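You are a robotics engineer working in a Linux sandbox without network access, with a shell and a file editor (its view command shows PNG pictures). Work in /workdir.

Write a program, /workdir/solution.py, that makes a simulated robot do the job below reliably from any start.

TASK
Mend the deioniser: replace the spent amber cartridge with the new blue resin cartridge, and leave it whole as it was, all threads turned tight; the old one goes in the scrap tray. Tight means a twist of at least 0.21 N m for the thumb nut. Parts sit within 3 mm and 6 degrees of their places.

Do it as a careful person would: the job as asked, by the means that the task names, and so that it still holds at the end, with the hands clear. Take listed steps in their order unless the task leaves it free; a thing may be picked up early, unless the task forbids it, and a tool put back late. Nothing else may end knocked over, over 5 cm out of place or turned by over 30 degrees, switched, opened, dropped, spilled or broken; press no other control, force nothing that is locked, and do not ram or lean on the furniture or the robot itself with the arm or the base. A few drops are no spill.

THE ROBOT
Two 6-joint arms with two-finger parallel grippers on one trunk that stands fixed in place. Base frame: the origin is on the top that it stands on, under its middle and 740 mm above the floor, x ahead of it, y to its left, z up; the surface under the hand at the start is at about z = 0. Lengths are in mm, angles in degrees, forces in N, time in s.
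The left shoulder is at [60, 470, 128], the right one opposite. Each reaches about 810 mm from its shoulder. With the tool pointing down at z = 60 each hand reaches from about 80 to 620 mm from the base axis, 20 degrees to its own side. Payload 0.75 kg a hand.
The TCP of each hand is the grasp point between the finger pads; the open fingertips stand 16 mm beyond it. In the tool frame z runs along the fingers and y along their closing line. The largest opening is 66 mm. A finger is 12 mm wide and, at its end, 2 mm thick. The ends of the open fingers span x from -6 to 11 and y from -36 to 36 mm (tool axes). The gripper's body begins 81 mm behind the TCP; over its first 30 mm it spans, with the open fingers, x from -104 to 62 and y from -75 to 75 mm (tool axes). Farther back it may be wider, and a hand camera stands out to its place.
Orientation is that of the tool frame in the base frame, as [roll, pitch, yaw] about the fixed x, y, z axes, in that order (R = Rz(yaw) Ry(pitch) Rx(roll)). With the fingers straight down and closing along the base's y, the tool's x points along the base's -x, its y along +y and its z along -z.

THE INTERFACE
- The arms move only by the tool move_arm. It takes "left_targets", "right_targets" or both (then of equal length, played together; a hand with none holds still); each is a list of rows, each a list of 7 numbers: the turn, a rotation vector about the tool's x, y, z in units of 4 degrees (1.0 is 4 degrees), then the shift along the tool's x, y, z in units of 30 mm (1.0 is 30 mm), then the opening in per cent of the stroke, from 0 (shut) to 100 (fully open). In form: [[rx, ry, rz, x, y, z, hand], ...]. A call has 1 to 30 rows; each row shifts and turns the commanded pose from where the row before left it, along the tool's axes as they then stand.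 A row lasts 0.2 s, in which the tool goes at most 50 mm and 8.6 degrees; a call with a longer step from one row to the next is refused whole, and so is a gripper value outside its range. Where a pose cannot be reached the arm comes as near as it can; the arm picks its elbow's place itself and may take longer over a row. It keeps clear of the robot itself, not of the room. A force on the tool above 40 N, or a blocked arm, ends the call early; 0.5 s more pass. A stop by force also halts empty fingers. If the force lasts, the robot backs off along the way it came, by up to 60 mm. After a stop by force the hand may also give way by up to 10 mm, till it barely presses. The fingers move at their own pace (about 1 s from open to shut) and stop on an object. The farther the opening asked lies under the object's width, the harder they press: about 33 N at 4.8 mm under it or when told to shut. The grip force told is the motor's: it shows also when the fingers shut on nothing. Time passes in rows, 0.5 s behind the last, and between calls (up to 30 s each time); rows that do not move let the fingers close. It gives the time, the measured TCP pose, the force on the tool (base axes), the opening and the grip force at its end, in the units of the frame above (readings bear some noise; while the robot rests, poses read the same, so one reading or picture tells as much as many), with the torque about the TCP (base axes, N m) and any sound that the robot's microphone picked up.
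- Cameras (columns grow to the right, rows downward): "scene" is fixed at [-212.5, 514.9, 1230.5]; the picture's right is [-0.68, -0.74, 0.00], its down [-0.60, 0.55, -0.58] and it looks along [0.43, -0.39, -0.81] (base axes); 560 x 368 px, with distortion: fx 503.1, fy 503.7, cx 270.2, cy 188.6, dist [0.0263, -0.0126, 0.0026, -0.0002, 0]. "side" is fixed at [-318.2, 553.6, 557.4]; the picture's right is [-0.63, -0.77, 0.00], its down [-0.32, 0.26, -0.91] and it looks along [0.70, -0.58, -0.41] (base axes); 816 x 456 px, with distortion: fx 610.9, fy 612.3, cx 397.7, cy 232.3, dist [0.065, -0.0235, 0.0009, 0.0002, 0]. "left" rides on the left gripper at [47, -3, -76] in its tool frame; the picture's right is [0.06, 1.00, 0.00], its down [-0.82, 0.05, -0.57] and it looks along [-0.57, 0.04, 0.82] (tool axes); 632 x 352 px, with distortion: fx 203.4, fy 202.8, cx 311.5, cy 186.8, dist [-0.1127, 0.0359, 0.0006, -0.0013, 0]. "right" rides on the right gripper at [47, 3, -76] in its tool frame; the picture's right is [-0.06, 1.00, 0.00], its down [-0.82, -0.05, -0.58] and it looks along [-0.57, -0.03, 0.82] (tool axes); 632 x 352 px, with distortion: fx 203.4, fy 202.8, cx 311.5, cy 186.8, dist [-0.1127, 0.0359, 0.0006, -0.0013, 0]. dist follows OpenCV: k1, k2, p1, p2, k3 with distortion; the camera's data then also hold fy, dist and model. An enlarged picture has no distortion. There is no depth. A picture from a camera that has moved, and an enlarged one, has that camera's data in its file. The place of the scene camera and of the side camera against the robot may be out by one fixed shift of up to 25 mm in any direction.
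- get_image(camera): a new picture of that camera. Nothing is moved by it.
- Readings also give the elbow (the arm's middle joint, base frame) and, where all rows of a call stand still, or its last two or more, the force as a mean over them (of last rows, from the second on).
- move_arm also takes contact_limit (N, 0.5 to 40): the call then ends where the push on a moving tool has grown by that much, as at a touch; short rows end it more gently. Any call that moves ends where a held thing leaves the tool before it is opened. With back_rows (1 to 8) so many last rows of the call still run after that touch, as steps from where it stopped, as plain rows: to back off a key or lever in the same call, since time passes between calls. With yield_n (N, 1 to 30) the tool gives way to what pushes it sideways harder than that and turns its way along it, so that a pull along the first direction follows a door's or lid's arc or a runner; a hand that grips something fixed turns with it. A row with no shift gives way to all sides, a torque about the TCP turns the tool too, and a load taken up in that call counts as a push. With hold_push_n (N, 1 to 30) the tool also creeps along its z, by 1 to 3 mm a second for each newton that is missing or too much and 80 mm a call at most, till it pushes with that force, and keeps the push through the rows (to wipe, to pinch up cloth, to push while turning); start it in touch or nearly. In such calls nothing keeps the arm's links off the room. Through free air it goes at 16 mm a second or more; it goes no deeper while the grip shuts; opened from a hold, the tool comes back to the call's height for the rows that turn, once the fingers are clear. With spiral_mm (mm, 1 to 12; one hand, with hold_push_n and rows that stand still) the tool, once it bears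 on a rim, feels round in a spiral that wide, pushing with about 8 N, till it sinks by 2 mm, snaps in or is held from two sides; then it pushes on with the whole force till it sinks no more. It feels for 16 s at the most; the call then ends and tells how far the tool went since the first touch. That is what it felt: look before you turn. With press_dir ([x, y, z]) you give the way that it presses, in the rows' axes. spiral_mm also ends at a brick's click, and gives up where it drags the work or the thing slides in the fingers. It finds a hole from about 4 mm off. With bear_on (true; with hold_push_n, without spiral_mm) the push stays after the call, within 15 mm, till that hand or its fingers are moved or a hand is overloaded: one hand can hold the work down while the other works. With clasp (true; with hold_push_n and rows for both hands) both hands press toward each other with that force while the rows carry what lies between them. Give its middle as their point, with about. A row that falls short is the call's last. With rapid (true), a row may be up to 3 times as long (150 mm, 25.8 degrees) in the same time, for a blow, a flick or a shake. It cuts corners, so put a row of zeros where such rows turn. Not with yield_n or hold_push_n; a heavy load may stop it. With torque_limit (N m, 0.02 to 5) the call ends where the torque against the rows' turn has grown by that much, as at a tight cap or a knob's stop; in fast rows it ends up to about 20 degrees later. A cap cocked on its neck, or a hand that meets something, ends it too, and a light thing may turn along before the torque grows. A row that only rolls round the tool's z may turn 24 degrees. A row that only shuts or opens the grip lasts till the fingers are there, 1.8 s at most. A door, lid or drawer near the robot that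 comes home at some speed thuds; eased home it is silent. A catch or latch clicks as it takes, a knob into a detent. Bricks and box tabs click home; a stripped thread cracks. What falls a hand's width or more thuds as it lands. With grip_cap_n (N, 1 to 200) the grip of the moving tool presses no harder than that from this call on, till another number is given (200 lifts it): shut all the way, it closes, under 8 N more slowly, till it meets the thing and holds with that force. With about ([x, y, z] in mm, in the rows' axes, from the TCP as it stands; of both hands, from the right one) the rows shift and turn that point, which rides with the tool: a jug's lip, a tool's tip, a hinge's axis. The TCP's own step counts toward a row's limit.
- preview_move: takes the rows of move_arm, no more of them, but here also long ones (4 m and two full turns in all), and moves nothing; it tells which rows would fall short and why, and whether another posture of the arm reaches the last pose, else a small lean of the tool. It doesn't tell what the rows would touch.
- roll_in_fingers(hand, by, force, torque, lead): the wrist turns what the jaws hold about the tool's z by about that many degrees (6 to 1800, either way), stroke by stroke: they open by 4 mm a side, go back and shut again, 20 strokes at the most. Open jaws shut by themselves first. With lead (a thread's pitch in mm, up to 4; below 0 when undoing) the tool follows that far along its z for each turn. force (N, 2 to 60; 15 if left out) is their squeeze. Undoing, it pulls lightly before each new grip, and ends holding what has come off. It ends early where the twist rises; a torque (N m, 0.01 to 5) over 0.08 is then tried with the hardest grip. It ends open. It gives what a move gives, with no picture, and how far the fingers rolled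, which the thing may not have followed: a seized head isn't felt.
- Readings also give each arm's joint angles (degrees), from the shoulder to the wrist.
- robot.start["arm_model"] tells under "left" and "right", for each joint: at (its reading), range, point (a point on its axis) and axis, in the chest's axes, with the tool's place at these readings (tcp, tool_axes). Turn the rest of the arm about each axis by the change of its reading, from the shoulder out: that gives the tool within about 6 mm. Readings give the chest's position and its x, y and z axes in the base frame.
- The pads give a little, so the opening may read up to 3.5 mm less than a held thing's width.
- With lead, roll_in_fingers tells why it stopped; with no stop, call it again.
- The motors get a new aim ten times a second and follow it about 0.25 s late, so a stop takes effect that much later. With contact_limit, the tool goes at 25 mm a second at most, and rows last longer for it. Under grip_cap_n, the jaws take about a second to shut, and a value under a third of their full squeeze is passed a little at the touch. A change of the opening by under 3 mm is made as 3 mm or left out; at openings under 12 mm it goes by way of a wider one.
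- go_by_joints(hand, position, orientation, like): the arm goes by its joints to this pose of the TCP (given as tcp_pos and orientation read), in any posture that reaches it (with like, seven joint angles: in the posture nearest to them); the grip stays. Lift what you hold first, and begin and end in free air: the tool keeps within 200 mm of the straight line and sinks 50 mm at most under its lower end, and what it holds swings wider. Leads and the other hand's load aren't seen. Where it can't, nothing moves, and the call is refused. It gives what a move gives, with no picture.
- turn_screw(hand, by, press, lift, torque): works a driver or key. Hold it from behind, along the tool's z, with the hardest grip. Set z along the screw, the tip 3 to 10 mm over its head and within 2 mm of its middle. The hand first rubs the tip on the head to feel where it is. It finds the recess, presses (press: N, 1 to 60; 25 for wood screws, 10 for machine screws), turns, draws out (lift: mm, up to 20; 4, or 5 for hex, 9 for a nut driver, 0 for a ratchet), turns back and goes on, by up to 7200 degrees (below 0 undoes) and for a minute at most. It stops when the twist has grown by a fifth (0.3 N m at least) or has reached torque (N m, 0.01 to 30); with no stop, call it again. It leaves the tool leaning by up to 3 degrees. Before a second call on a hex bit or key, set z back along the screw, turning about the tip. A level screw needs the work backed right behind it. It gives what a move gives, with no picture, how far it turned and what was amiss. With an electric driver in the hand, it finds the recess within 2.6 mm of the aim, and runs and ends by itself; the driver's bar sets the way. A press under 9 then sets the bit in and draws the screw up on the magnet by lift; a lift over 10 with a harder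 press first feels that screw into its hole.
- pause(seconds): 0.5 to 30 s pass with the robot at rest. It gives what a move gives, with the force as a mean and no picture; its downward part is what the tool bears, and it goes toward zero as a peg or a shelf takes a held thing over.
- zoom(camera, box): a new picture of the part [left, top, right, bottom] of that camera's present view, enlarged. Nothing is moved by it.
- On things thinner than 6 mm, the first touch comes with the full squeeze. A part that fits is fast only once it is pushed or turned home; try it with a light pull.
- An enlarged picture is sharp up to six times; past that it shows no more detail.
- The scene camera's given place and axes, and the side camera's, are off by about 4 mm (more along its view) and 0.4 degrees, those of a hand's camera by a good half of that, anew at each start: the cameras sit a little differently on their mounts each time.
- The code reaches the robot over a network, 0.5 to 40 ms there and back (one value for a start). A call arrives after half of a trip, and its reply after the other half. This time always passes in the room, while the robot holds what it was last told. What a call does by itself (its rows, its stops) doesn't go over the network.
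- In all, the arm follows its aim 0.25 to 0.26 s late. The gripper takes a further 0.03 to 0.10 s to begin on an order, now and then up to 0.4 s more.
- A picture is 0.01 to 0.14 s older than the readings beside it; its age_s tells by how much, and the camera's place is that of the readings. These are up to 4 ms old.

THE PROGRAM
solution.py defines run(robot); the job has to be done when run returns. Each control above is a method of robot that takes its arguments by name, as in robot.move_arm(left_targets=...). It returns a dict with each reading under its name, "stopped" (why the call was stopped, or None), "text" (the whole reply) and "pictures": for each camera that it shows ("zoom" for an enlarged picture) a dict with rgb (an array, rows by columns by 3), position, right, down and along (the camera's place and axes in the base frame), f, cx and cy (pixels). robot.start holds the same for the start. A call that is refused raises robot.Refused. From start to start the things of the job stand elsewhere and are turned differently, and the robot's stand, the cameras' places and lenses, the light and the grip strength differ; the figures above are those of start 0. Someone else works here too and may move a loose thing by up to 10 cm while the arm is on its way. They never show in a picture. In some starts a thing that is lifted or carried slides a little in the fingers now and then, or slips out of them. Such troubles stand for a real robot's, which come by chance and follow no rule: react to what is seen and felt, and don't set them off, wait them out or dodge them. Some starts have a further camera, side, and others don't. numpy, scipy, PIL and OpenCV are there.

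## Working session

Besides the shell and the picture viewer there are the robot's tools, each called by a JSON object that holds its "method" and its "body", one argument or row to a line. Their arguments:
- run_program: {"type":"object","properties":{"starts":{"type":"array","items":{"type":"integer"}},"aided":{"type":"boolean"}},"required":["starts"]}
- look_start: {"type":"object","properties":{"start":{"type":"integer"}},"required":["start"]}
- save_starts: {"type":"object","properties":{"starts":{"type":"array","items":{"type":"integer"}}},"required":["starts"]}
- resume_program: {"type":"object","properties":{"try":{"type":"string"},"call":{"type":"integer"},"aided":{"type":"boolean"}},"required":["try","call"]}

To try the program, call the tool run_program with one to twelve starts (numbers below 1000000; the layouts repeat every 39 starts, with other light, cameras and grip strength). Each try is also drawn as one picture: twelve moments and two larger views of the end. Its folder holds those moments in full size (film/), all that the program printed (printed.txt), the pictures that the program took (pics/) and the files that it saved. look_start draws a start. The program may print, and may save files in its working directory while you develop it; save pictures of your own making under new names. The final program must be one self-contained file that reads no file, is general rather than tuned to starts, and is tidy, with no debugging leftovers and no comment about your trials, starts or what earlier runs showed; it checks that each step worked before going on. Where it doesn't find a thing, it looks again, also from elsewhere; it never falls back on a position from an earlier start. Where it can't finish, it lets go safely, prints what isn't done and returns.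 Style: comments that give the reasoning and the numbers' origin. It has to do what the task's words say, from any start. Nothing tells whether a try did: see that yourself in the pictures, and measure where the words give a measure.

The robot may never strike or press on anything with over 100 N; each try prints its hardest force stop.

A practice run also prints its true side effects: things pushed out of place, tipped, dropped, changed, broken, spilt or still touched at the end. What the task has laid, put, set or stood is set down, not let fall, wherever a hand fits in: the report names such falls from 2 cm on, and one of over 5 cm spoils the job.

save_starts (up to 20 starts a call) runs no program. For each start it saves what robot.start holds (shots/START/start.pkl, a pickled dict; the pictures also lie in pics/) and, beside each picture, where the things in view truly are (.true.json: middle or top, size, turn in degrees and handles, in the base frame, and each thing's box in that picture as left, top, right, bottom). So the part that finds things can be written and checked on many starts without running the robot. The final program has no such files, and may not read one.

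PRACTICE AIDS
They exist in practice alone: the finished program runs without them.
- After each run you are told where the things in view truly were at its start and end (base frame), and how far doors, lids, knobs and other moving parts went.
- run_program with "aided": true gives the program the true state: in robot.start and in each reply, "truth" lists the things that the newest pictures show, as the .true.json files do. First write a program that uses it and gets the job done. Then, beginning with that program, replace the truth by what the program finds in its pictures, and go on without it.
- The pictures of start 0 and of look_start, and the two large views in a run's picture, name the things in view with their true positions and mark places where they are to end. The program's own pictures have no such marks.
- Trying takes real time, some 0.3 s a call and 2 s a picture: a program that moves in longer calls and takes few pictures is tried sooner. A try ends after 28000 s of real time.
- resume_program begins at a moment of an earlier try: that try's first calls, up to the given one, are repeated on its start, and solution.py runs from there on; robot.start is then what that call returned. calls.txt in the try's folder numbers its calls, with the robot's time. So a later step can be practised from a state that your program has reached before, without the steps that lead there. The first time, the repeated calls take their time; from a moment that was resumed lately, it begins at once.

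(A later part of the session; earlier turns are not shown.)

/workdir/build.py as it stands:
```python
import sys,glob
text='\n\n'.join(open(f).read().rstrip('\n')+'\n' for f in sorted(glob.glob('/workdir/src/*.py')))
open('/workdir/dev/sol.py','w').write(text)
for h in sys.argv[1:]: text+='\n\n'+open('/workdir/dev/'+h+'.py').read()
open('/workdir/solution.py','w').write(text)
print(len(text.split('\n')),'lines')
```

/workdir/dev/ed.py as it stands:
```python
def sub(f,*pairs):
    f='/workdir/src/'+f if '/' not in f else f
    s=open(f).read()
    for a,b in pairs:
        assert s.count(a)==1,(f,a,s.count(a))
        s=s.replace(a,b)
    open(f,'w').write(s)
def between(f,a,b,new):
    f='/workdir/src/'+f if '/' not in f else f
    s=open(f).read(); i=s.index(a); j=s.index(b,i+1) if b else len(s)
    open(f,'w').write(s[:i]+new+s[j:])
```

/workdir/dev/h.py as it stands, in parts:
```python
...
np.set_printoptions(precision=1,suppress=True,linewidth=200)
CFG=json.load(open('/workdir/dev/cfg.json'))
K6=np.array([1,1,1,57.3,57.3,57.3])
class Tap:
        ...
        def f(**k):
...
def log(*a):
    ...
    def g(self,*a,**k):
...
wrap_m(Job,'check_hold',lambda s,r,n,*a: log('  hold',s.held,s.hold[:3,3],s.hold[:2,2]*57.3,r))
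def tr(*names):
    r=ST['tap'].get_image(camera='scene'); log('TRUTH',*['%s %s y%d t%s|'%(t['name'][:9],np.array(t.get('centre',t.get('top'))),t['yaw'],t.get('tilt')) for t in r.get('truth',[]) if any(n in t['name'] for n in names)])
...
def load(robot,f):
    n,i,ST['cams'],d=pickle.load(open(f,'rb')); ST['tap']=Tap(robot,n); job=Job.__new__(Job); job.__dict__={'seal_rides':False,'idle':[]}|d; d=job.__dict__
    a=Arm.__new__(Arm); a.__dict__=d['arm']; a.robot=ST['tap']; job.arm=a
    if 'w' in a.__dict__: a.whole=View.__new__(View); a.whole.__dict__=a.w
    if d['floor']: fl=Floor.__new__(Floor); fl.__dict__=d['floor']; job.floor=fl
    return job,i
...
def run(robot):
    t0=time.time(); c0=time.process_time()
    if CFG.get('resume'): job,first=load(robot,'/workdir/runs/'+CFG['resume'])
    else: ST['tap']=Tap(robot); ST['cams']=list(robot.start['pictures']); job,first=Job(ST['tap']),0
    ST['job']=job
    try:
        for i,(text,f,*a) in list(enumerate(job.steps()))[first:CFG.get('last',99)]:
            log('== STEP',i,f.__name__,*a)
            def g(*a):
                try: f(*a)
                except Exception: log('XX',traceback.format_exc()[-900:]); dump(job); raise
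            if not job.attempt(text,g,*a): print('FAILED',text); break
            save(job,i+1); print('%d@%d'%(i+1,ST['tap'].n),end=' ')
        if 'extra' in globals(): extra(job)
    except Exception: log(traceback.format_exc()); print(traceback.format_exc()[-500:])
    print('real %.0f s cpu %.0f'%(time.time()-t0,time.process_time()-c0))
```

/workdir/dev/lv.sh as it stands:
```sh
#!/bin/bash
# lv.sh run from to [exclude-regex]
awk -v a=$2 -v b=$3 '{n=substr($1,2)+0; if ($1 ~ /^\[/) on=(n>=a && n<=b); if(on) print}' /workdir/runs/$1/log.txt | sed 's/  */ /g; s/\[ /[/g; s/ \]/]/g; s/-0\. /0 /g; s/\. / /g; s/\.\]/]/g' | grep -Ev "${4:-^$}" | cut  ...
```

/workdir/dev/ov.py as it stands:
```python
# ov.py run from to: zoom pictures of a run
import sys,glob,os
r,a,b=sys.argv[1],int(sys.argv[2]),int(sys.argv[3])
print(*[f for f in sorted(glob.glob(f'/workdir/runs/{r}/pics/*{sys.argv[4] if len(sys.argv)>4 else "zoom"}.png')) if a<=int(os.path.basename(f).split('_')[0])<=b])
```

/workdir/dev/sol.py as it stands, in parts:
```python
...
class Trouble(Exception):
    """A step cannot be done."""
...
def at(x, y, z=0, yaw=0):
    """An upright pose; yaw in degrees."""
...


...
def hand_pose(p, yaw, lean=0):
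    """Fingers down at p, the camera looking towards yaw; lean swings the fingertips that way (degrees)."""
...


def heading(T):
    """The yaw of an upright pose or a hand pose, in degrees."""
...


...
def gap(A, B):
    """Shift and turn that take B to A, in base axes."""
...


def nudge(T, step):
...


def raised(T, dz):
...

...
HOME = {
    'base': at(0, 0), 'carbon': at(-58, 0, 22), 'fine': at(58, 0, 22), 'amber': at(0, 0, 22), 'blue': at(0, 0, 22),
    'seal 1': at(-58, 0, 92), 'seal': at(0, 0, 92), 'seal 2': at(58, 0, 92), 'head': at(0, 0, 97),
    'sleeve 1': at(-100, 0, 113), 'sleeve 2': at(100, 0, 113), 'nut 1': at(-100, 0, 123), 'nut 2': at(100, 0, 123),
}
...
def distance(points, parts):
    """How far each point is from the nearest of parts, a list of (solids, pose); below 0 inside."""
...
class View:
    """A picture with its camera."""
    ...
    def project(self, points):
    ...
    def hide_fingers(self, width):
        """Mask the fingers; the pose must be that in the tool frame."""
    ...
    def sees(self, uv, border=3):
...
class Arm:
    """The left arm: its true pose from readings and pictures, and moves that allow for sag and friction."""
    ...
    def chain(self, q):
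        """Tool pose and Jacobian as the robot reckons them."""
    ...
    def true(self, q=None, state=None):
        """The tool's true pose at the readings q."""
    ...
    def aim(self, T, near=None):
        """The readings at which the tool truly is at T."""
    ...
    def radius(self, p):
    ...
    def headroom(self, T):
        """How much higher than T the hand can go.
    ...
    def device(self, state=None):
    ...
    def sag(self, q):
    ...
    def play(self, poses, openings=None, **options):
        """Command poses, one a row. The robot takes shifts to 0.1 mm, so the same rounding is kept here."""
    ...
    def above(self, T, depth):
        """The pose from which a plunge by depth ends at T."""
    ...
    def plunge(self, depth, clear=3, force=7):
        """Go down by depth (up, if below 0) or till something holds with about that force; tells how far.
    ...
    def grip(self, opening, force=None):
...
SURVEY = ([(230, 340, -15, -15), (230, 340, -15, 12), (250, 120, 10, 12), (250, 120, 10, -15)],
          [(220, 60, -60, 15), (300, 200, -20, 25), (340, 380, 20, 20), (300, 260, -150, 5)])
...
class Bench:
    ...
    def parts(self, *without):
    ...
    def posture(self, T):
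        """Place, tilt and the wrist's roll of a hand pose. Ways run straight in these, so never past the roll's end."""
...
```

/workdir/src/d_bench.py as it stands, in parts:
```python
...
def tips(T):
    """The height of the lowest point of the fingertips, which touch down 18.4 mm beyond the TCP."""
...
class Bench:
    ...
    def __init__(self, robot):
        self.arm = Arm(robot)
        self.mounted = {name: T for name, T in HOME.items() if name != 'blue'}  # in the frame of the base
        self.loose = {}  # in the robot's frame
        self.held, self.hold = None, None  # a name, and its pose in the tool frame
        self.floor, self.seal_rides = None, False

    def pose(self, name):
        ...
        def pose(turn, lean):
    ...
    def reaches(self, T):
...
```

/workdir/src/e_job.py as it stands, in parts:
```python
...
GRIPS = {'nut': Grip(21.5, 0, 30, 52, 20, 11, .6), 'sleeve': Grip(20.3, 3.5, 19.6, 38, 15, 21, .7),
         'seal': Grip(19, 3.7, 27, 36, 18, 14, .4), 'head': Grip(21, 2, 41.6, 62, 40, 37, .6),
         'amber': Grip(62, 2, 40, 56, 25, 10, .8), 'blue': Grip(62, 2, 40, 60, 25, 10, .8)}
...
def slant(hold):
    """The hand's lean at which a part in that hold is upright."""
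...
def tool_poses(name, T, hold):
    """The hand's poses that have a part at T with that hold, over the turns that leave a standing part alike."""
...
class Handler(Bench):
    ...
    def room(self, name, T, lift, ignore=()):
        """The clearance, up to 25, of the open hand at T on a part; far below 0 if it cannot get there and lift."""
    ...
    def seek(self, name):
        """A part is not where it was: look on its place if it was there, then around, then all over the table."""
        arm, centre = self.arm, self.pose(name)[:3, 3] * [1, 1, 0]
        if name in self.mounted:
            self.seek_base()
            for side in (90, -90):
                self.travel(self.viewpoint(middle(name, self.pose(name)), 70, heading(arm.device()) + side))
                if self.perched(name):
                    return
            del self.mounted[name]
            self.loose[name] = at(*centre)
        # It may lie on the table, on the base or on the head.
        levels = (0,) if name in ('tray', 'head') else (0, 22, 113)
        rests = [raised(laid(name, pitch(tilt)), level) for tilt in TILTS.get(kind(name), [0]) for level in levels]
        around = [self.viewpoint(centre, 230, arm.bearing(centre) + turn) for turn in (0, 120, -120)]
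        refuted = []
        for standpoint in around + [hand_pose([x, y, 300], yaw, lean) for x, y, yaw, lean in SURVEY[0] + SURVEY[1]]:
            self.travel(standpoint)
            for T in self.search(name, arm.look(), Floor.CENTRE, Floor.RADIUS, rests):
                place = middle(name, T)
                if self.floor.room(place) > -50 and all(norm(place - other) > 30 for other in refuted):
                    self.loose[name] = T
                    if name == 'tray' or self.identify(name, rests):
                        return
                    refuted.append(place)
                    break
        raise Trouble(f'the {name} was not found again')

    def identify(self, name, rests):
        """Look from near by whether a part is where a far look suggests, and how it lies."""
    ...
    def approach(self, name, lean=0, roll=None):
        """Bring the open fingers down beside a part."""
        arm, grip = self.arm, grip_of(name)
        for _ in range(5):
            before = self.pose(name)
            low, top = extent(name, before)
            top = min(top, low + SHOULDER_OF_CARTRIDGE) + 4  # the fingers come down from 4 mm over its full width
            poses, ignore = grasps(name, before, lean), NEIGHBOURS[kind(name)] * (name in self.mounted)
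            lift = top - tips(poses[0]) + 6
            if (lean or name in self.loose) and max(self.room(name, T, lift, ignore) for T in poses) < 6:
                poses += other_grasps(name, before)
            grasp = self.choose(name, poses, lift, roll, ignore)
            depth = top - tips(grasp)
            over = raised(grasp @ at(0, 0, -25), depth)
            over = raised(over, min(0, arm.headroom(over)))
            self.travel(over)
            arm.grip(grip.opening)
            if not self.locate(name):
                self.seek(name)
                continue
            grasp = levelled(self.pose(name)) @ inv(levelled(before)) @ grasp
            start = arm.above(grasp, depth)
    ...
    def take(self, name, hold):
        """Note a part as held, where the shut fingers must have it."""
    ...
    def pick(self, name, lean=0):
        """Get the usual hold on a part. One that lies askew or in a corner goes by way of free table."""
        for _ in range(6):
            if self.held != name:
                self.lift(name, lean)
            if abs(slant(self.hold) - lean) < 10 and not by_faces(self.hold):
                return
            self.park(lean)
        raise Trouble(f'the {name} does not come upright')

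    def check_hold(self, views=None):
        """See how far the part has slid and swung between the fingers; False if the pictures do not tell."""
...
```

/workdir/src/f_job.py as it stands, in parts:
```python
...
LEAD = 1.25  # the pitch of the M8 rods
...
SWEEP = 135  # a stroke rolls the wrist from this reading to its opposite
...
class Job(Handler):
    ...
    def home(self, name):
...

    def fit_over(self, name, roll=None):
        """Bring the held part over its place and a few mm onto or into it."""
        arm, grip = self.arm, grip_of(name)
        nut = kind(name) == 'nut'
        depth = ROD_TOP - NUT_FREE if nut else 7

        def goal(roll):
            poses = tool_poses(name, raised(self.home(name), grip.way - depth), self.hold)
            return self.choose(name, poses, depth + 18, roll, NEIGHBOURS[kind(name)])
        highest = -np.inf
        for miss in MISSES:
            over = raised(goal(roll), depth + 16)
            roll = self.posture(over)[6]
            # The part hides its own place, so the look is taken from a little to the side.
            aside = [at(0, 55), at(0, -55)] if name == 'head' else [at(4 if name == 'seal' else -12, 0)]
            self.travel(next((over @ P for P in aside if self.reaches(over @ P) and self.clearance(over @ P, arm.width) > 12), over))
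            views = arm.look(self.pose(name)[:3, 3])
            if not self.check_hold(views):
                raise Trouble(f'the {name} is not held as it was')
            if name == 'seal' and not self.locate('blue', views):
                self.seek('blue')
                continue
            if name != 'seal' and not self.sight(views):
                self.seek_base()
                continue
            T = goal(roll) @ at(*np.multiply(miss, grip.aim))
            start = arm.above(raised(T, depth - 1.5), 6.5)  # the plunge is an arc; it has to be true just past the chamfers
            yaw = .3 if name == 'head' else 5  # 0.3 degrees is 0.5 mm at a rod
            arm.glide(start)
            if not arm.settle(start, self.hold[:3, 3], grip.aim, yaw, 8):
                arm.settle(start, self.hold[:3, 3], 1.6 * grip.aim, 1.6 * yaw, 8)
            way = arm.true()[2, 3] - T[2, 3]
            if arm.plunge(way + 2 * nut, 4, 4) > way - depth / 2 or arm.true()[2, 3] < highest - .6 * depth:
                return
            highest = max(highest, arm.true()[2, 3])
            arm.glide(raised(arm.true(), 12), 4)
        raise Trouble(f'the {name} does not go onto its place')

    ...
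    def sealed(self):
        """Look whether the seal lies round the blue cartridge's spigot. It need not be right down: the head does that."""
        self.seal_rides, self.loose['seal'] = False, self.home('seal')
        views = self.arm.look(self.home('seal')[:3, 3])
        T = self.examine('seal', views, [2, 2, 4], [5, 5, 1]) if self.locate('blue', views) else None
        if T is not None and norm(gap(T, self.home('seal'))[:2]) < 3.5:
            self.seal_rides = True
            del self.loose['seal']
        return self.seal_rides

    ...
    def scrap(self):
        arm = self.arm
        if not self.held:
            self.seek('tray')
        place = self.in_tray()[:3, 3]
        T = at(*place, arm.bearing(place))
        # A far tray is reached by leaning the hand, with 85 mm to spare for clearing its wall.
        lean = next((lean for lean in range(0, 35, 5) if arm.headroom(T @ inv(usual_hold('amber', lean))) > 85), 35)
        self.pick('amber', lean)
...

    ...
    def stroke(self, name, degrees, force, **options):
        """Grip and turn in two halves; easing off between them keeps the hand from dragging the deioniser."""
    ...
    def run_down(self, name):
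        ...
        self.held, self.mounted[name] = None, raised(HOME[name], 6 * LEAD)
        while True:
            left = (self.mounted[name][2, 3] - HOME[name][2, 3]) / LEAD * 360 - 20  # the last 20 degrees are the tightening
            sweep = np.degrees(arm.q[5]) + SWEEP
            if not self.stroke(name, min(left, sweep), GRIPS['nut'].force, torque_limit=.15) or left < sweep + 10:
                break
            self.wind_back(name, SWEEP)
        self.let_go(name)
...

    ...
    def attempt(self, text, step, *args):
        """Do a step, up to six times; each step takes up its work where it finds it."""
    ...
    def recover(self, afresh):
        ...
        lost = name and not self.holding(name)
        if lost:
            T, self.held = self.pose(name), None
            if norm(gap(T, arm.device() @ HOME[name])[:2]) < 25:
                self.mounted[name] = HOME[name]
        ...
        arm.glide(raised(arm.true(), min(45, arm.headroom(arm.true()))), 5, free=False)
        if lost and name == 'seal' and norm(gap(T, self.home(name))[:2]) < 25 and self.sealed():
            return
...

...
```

```bash
cd /workdir; python - <<'E'
import sys; sys.path.insert(0,'dev')
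from ed import *
sub('d_bench.py',("        self.floor, self.seal_rides = None, False\n","        self.floor, self.seal_rides, self.missing = None, False, None\n"))
sub('e_job.py',
("""        arm, centre = self.arm, self.pose(name)[:3, 3] * [1, 1, 0]
        if name in self.mounted:
""","""        self.missing = name
        self.look_for(name)
        self.missing = None

    def look_for(self, name):
        arm, before = self.arm, self.pose(name)
        centre = before[:3, 3] * [1, 1, 0]
        if name in self.mounted:
"""),
("""            del self.mounted[name]
            self.loose[name] = at(*centre)
""","""            del self.mounted[name]
        self.loose[name] = before = at(*centre, heading(before))
"""),
("""                    if name == 'tray' or self.identify(name, rests):
                        return
                    refuted.append(place)
""","""                    if name == 'tray' or self.identify(name, rests):
                        if name == 'head' and self.pose(name)[:3, 0] @ before[:3, 0] < 0:  # its ends look alike
                            self.loose[name] = self.pose(name) @ at(0, 0, 0, 180)
                        return
                    self.loose[name] = before
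                    refuted.append(place)
"""),
("""            lift = top - tips(poses[0]) + 6
""","""            lift = top - tips(poses[0]) + 6
            if name == 'head':  # the wrist must be able to put it back the same way round
                poses = [T for T in poses if self.reaches(raised(arm.device() @ HOME[name] @ inv(before) @ T, 55))] or poses
"""),
("""            depth = top - tips(grasp)
""","""            if self.room(name, grasp, lift, ignore) < -1:
                raise Trouble(f'there is no room for the hand at the {name}')
            depth = top - tips(grasp)
"""),
("abs(slant(self.hold) - lean) < 10 and","abs(slant(self.hold) - lean) < (6 if name == 'seal' else 10) and"))
sub('f_job.py',
("""            poses = tool_poses(name, raised(self.home(name), grip.way - depth), self.hold)
""","""            poses = tool_poses(name, raised(self.home(name), grip.way - depth), self.hold)[:1 if name == 'head' else None]
"""),
("""            if not self.check_hold(views):
                raise""","""            if not self.check_hold(views) or name == 'seal' and abs(slant(self.hold)) > 6:  # it swings if it meets the rim
                raise"""),
("""            if arm.plunge(way + 2 * nut, 4, 4) > way - depth / 2 or arm.true()[2, 3] < highest - .6 * depth:
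                return
            highest = max(highest, arm.true()[2, 3])
""","""            sunk = arm.plunge(way + 2 * nut, 4, 4) > way - depth / 2 or arm.true()[2, 3] < highest - .6 * depth
            if sunk and self.astray(name, self.pose(name)) < 3.5:  # it can also slide down beside the rim
                return
            highest = max(highest, arm.true()[2, 3])
"""),
("""    def fit_over(self, name, roll=None):
""","""    def astray(self, name, T):
        \"\"\"How far a pose is beside a part's place, seen from above.\"\"\"
        return norm(gap(T, self.home(name))[:2])

    def fit_over(self, name, roll=None):
"""),
("norm(gap(T, self.home('seal'))[:2]) < 3.5:","self.astray('seal', T) < 3.5:"),
("name == 'seal' and norm(gap(T, self.home(name))[:2]) < 25 and","name == 'seal' and self.astray(name, T) < 25 and"),
("""        while True:
            left = (self.mounted[name][2, 3] - HOME[name][2, 3]) / LEAD * 360 - 20  # the last 20 degrees are the tightening
            sweep = np.degrees(arm.q[5]) + SWEEP
            if not self.stroke(name, min(left, sweep), GRIPS['nut'].force, torque_limit=.15) or left < sweep + 10:
                break
""","""        for count in itertools.count():
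            left = (self.mounted[name][2, 3] - HOME[name][2, 3]) / LEAD * 360 - 20  # the last 20 degrees are the tightening
            sweep = np.degrees(arm.q[5]) + SWEEP
            runs = self.stroke(name, min(left, sweep), GRIPS['nut'].force, torque_limit=.15)
            if count == 0 and self.astray(name, arm.true() @ self.hold) > 4 and arm.plunge(-6, 3, 8) > 4.5:
                self.take(name, self.hold)
                raise Trouble(f'the {name} has walked off its rod')
            if not runs or left < sweep + 10:
                break
"""),
("""        if lost:
            self.seek(name)
""","""        if lost or self.missing:
            self.seek(name if lost else self.missing)
"""),
("""        arm = self.arm
        self.attempt('set down what is held'""","""        arm, self.missing = self.arm, None
        self.attempt('set down what is held'"""))
s=open('dev/h.py').read()
s=s.replace("{'seal_rides':False,'idle':[]}","{'seal_rides':False,'idle':[],'missing':None}")
s=s.replace("def tr(*names):","""_follow=Arm.follow
def follow_(s,path,free=True):
    j=ST['job']; d=CFG.get('drop')
    if d and j.held==d[0][0] and ST.get('step',0)>=d[0][1] and len(path)>d[0][2]+2 and norm(gap(path[-1],path[0])[:3])>70:
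        k=d.pop(0)[2]; q=s.q; aims=[]
        for T in path[:k+2]: q=s.aim(T,q); aims.append(s.chain(q+s.sag(q))[0])
        poses=[]
        for T in aims:
            last=poses[-1] if poses else s.command; st=gap(T,last); n=int(max(norm(st[:3])/48,np.degrees(norm(st[3:]))/8.4))+1
            poses+=[nudge(last,st*(i+1)/n) for i in range(n)]
        s.play(poses,[0]*(len(poses)-3)+[min(66,s.width+12)]*3); s.grip(0); log('DROPPED at',j.pose(j.held)[:3,3]); raise Trouble('dropped on purpose')
    return _follow(s,path,free)
Arm.follow=follow_
def tr(*names):""")
s=s.replace("log('== STEP',i,f.__name__,*a)","log('== STEP',i,f.__name__,*a); ST['step']=i")
s=s.replace("CFG=json.load(open('/workdir/dev/cfg.json'))","CFG=json.load(open('/workdir/dev/cfg.json'))")
open('dev/h.py','w').write(s)
E
sed -n '/def seek(self/,/def identify/p' src/e_job.py; echo '{"draw":0,"resume":"044_start72/step03.pkl","last":11,"drop":[["sleeve 1",3,3],["sleeve 2",4,7],["head",5,4],["seal",6,3],["amber",7,6],["blue",8,6]]}' > dev/cfg.json; python build.py h
```

```text
    def seek(self, name):
        """A part is not where it was: look on its place if it was there, then around, then all over the table."""
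        self.missing = name
        self.look_for(name)
        self.missing = None

    def look_for(self, name):
        arm, before = self.arm, self.pose(name)
        centre = before[:3, 3] * [1, 1, 0]
        if name in self.mounted:
            self.seek_base()
            for side in (90, -90):
                self.travel(self.viewpoint(middle(name, self.pose(name)), 70, heading(arm.device()) + side))
                if self.perched(name):
                    return
            del self.mounted[name]
        self.loose[name] = before = at(*centre, heading(before))
        # It may lie on the table, on the base or on the head.
        levels = (0,) if name in ('tray', 'head') else (0, 22, 113)
        rests = [raised(laid(name, pitch(tilt)), level) for tilt in TILTS.get(kind(name), [0]) for level in levels]
        around = [self.viewpoint(centre, 230, arm.bearing(centre) + turn) for turn in (0, 120, -120)]
        refuted = []
        for standpoint in around + [hand_pose([x, y, 300], yaw, lean) for x, y, yaw, lean in SURVEY[0] + SURVEY[1]]:
            self.travel(standpoint)
            for T in self.search(name, arm.look(), Floor.CENTRE, Floor.RADIUS, rests):
                place = middle(name, T)
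                if self.floor.room(place) > -50 and all(norm(place - other) > 30 for other in refuted):
                    self.loose[name] = T
                    if name == 'tray' or self.identify(name, rests):
                        if name == 'head' and self.pose(name)[:3, 0] @ before[:3, 0] < 0:  # its ends look alike
                            self.loose[name] = self.pose(name) @ at(0, 0, 0, 180)
                        return
                    self.loose[name] = before
                    refuted.append(place)
                    break
        raise Trouble(f'the {name} was not found again')

    def identify(self, name, rests):
1844 lines
```

{"method": "resume_program", "body": {
  "try": "044_start72",
  "call": 214,
  "aided": true
}}

```text
start 72: the program ran to its end; ended at 358 s after 44 calls; force stops 0; side effects: none; picture: runs/046_start72/film.png
truly, at the start (base frame, mm): deioniser base middle [316.0, 161.0, 67.0], turned -91.0 degrees; carbon cartridge middle [316.0, 219.0, 64.0], turned -91.0 degrees; blue resin cartridge middle [211.0, 44.0, 42.0], turned -170.0 degrees; fine filter cartridge middle [315.0, 103.0, 64.0], turned -91.0 degrees; deioniser head middle [316.0, 161.0, 105.0], turned -91.0 degrees; pressure sleeve middle [317.0, 261.0, 118.0], turned -91.0 degrees; pressure sleeve middle [315.0, 61.0, 118.0], turned -91.0 degrees; thumb nut middle [317.0, 261.0, 131.0], turned -91.0 degrees; thumb nut middle [315.0, 61.0, 131.0], turned -91.0 degrees; spent amber cartridge middle [316.0, 161.0, 64.0], turned -91.0 degrees; spent tray top [182.0, -98.0, 4.0], turned -83.0 degrees; sonde body middle [340.0, -480.0, 38.0], turned -90.0 degrees; leaflet middle [531.0, 181.0, 133.0], turned -92.0 degrees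; sealing ring middle [215.0, -480.0, 16.0], turned -90.0 degrees; battery middle [248.0, -355.0, 30.0], turned -90.0 degrees; battery middle [202.0, -355.0, 30.0], turned -90.0 degrees
truly, at the end (base frame, mm): deioniser base middle [312.0, 161.0, 67.0], turned -92.0 degrees; carbon cartridge middle [315.0, 219.0, 64.0], turned -92.0 degrees; blue resin cartridge middle [211.0, 44.0, 42.0], turned -170.0 degrees; fine filter cartridge middle [310.0, 103.0, 64.0], turned -92.0 degrees; deioniser head middle [312.0, 161.0, 105.0], turned -92.0 degrees; pressure sleeve middle [576.0, 481.0, 10.0], turned -161.0 degrees; pressure sleeve middle [308.0, 61.0, 118.0], turned -92.0 degrees; thumb nut middle [364.0, 362.0, 8.0], turned 147.0 degrees; thumb nut middle [82.0, 199.0, 8.0], turned 119.0 degrees; spent amber cartridge middle [312.0, 161.0, 64.0], turned -92.0 degrees; spent tray top [182.0, -98.0, 4.0], turned -83.0 degrees; leaflet middle [531.0, 181.0, 133.0], turned -92.0 degrees; sonde body middle [340.0, -480.0, 38.0], turned -90.0 degrees; battery middle [248.0, -355.0, 30.0], turned -90.0 degrees; sealing ring middle [215.0, -480.0, 16.0], turned -90.0 degrees; battery middle [202.0, -355.0, 30.0], turned -90.0 degrees
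Trying to take off the sleeve 1: dropped on purpose.
Trying to take off the sleeve 1: there is no room for the hand at the sleeve 1.
Trying to take off the sleeve 1: there is no room for the hand at the sleeve 1.
Trying to take off the sleeve 1: there is no room for the hand at the sleeve 1.
Trying to take off the sleeve 1: there is no room for the hand at the sleeve 1.
Trying to take off the sleeve 1: there is no room for the hand at the sleeve 1.
FAILED take off the sleeve 1
real 32 s cpu 6
```

```bash
cd /workdir; dev/lv.sh 046_start72 226 244 "^ File|\^\^|^ self|^ try" | head -30;  python grid.py v/g.png 2 700 $(python dev/ov.py 046_start72 0 999 left | tr ' ' '\n' | tail -2) $(python dev/ov.py 046_start72 0 999 zoom | tr ' ' '\n' | tail -1) $(python dev/ov.py 046_start72 0 999 scene | tr ' ' '\n' | tail -1)
```

```text
[227] ex sleeve 1 [0.1 0.3 0 0 0 -0] sc 0.89/90 
[229] ex sleeve 1 [0 0 0.7 -0.4 0 -0] sc 0.86/108 
[229] hold sleeve 1 [2.4 0 18.7] [-0.6 -0.1] True
[230] !! None ['heard: thud']
[231] grip 0 None w 0.6 0.0 dev [-152.8 -9.8 127.2]
[231] DROPPED at [311 310.5 108.5]
[231] XX le "solution.py", line 1388, in park
 n=ST['tap'].n; r=f(self,*a,**k); after(self,r,ST['tap'].n-n,*a,**k); return r
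 arm.follow(path)
 s.play(poses,[0]*(len(poses)-3)+[min(66,s.width+12)]*3); s.grip(0); log('DROPPED at',j.pose(j.held)[:3,3]); raise Trouble('dropped on purpose')
<run_path>.Trouble: dropped on purpose

[232] TRUTH deioniser [312 161 67] y-92 t0| carbon ca [315 219 64] y-92 t0| blue resi [211 44 42] y-170 t0| fine filt [310 103 64] y-92 t0| deioniser [312 161 105] y-92 t
[234] grip 0 None w 0.6 0.0 dev [-152.8 -9.8 127.2]
[237] travel [259 343.6 222] roll 0 r 235 err [-0.3 -0.7 1.6 0 0 0.1]
[238] search sleeve 1 [(array([434.7, 160.5]), 150), (array([424.7, 155.7]), 91)]
[239] travel [397.8 160.8 101.7] roll 42 r 458 err [-0.1 0.8 -4 0.1 0.1 -0.4]
[241] search sleeve 1 [(array([472.5, 195.4]), -92), (array([471.2, 185.7]), 92)]
[241] SOUGHT sleeve 1 [472.5 195.4 9.8] False
[241] XX Traceback (most recent call last):
 raise Trouble(f'there is no room for the hand at the {name}')
<run_path>.Trouble: there is no room for the hand at the sleeve 1

[242] TRUTH deioniser [312 161 67] y-92 t0| carbon ca [315 219 64] y-92 t0| blue resi [211 44 42] y-170 t0| fine filt [310 103 64] y-92 t0| deioniser [312 161 105] y-92 t
```

View /workdir/v/g.png

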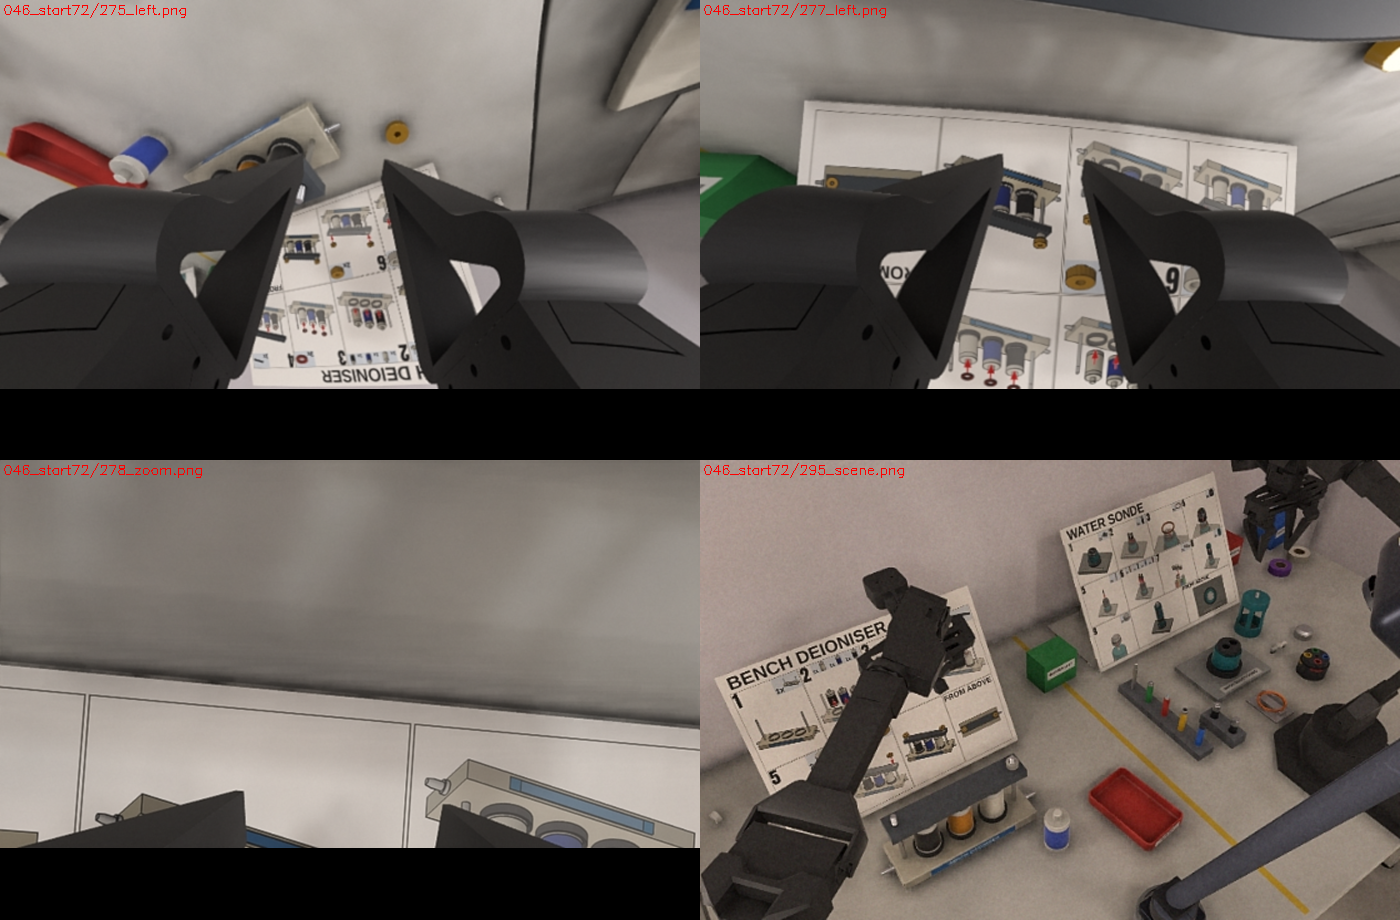

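```bash
cd /workdir; cat > dev/t8.py <<'E'
from t7 import *
ims=[]
for r in sys.argv[1:]:
    j=load(f'/workdir/runs/{r}/step01.pkl'); F=j.floor
    xs=np.arange(800,-200,-2.); ys=np.arange(850,-350,-2.)
    G=np.stack(np.meshgrid(xs,ys,[8],indexing='ij'),-1)[:,:,0]
    f=F.room(G); im=np.zeros(f.shape+(3,),np.uint8); im[f>0]=200; im[(f<=0)&(f>-20)]=(90,90,160)
    im[distance(G,j.parts())<0]=(255,100,0); rr=j.arm.radius(G); im[(abs(rr-590)<1.5)|(abs(rr-105)<1.5)]=(0,255,0)
    im[(G[...,0]%100==0)|(G[...,1]%100==0)]//=2
    ims.append(im)
cv2.imwrite('/workdir/v/g.png',np.hstack(ims))
E
cd dev; python t8.py 044_start72 044_start64 041_start27; grep -h "hold " ../runs/044*/log.txt | sed 's/  */ /g; s/\[ /[/g' | awk '{n=$3; if ($4 ~ /^[12]$/) z=$7; else z=$6; sub(/\]/,"",z); ref=(n=="amber"||n=="blue")?62:20; if (z-ref>3||z-ref<-3.5) print}' | head -20
```

```text
[111] hold nut 1 [-1.9 -0.1 23.7] [0.3 -0.1] True
[354] hold seal [8.7 -0.1 16.1] [-12.1 0.2] True
[379] hold seal [9.3 0. 15.8] [-18.4 0.2] True
[388] hold seal [9.3 0.1 15.8] [-18.7 0.2] True
[398] hold seal [9.3 0.1 15.7] [-18.8 0.3] True
[407] hold seal [9.3 0.1 15.9] [-18.9 0.3] True
[420] hold seal [9.3 0.1 15.3] [-19.1 0.3] True
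[430] hold seal [9.3 0.1 16. ] [-19. 0.3] True
[445] hold seal [9.3 0.1 15.7] [-19. 0.3] True
[460] hold seal [9.3 0.1 16.3] [-19.1 0.3] True
[477] hold seal [9.3 0.1 16. ] [-19. 0.3] True
[537] hold amber [25.8 -0.5 57.6] [-20.5 0.6] True
[541] hold amber [25.8 -0.9 58.1] [-20.4 0.7] True
[523] hold nut 1 [0.1 0.2 23.2] [0.7 -0.2] True
[107] hold nut 1 [1.3 0. 15.9] [-0.9 0.4] True
[339] hold amber [23.7 -1.1 57.8] [-20. 0.4] True
[343] hold amber [23.7 -1.5 57.9] [-19.9 0.6] True
[404] hold head [0.5 -0.2 15.8] [-1.2 -0.5] True
```

View /workdir/v/g.png

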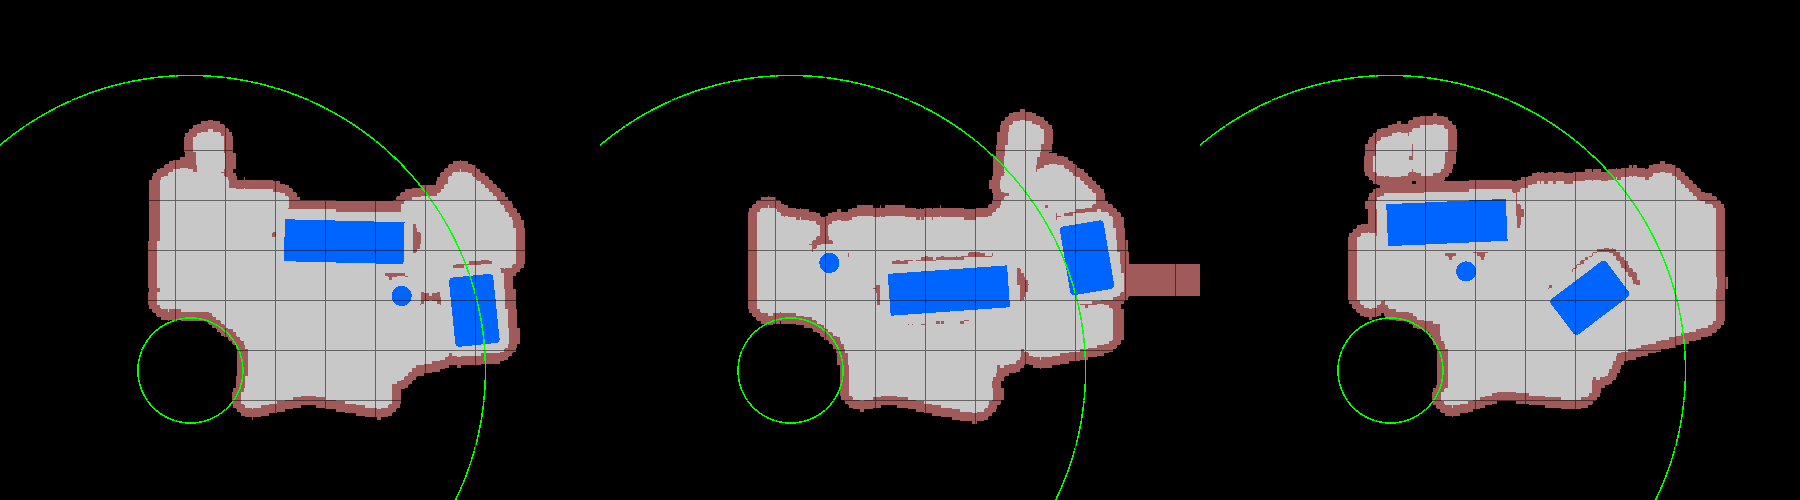

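```bash
cd /workdir; cat > dev/t9.py <<'E'
from t7 import *
import json
j=load('/workdir/runs/044_start72/step01.pkl'); arm=j.arm
v=View.__new__(View); v.__dict__=arm.w; v.free=np.ones(v.size[::-1],np.uint8); v.pose=v.local; v.hide_fingers(40)
xs=np.arange(800,-200,-4.); ys=np.arange(850,-350,-4.)
G=np.stack(np.meshgrid(xs,ys,[8],indexing='ij'),-1)[:,:,0]
def cov(s):
    T=hand_pose([s[0],s[1],300],s[2],s[3]); v.pose=T@v.local; e=v.pose[:3,3]
    return v.sees(v.project(G),8)&(norm((G-e)[...,:2],axis=-1)<.9*e[2]), j.reaches(T)
want=(arm.radius(G)<620)&(arm.radius(G)>115)&(G[...,0]>-90)&(G[...,0]<650)&(G[...,1]<660)
c=sum(cov(s)[0]*1 for s in SURVEY[0]); ims=[]
def show(c):
    im=np.zeros(c.shape+(3,),np.uint8); im[want]=(0,0,200); im[c>0]=150; im[c>1]=230; im[(G[...,0]%100==0)|(G[...,1]%100==2)]//=2; ims.append(cv2.resize(im,None,fx=2,fy=2))
show(c); c1=c+sum(cov(s)[0]*1 for s in SURVEY[1]); show(c1); print([cov(s)[1] for s in SURVEY[1]])
C={}
for x,y,yaw,lean in itertools.product(range(0,560,60),range(20,700,60),range(-180,180,30),(0,15,30)):
    T=hand_pose([x,y,300],yaw,lean)
    if j.reaches(T) and arm.headroom(T)>10 and arm.radius(T[:3,3])>190 and abs(j.posture(T)[6])<130 and x<=420: C[x,y,yaw,lean]=cov((x,y,yaw,lean))[0][::3,::3]
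for k in range(6):
    s=max(C,key=lambda s:(C[s]*want[::3,::3]*np.array([1,.25,.05])[np.minimum(c,2)[::3,::3]]).sum()); c=c+cov(s)[0]; print(s,(want&(c==0)).sum()/want.sum())
show(c)
cv2.imwrite('/workdir/v/g.png',np.hstack(ims))
E
python build.py; cd dev; python t9.py
```

```text
1716 lines
[np.True_, np.True_, np.True_, np.True_]
(0, 140, 0, 0) 0.2059872403075413
(420, 440, 30, 15) 0.05944707999345657
(240, 560, -90, 0) 0.020448225094061835
(180, 140, -120, 0) 0.016129559954195977
(420, 440, 30, 0) 0.007950269916571242
(120, 140, -60, 0) 0.007950269916571242
```

View /workdir/v/g.png

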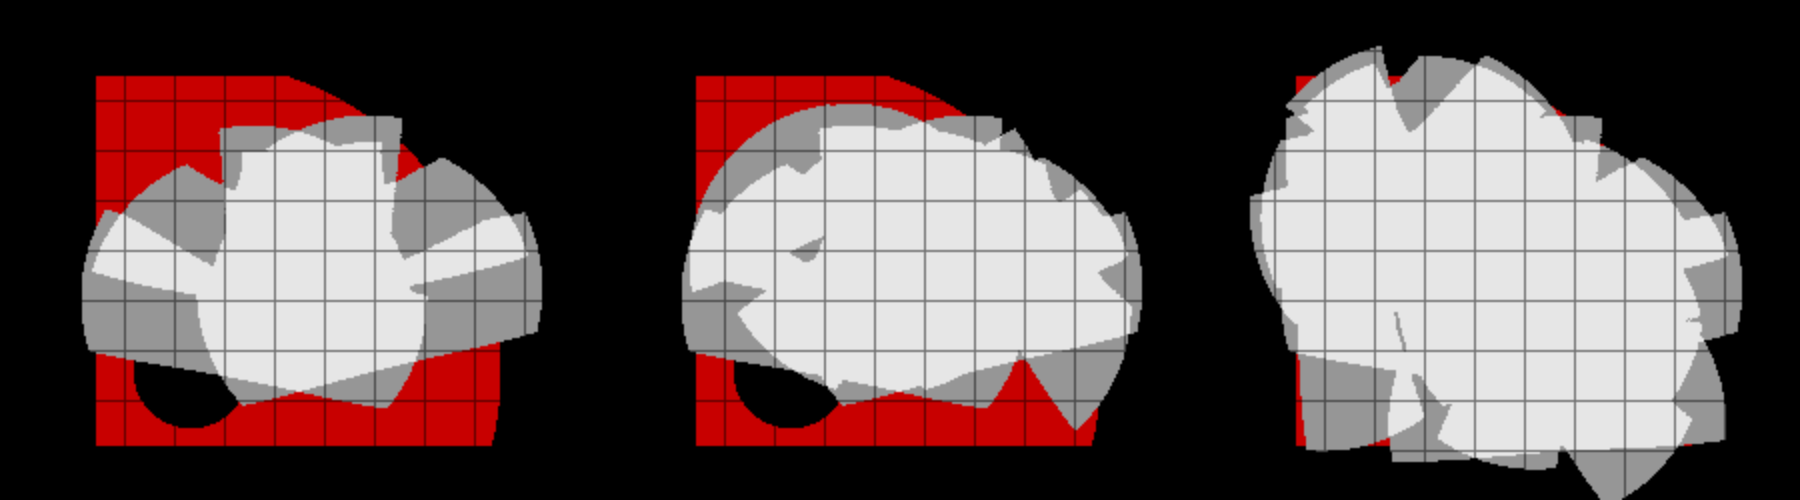

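```bash
cd /workdir; ls; wc -l src/*.py; cat dev/cfg.json; cat build.py
```

```text
build.py
dev
grid.py
ls_starts.py
mont.py
pics
runs
shots
solution.py
src
start0
v
  163 src/a_geom.py
  221 src/b_vis.py
   74 src/b_wfind.py
  335 src/c_arm.py
  250 src/d_bench.py
  341 src/e_job.py
  325 src/f_job.py
 1709 total
{"draw":0,"resume":"044_start72/step03.pkl","last":11,"drop":[["sleeve 1",3,3],["sleeve 2",4,7],["head",5,4],["seal",6,3],["amber",7,6],["blue",8,6]]}
import sys,glob
text='\n\n'.join(open(f).read().rstrip('\n')+'\n' for f in sorted(glob.glob('/workdir/src/*.py')))
open('/workdir/dev/sol.py','w').write(text)
for h in sys.argv[1:]: text+='\n\n'+open('/workdir/dev/'+h+'.py').read()
open('/workdir/solution.py','w').write(text)
print(len(text.split('\n')),'lines')
```

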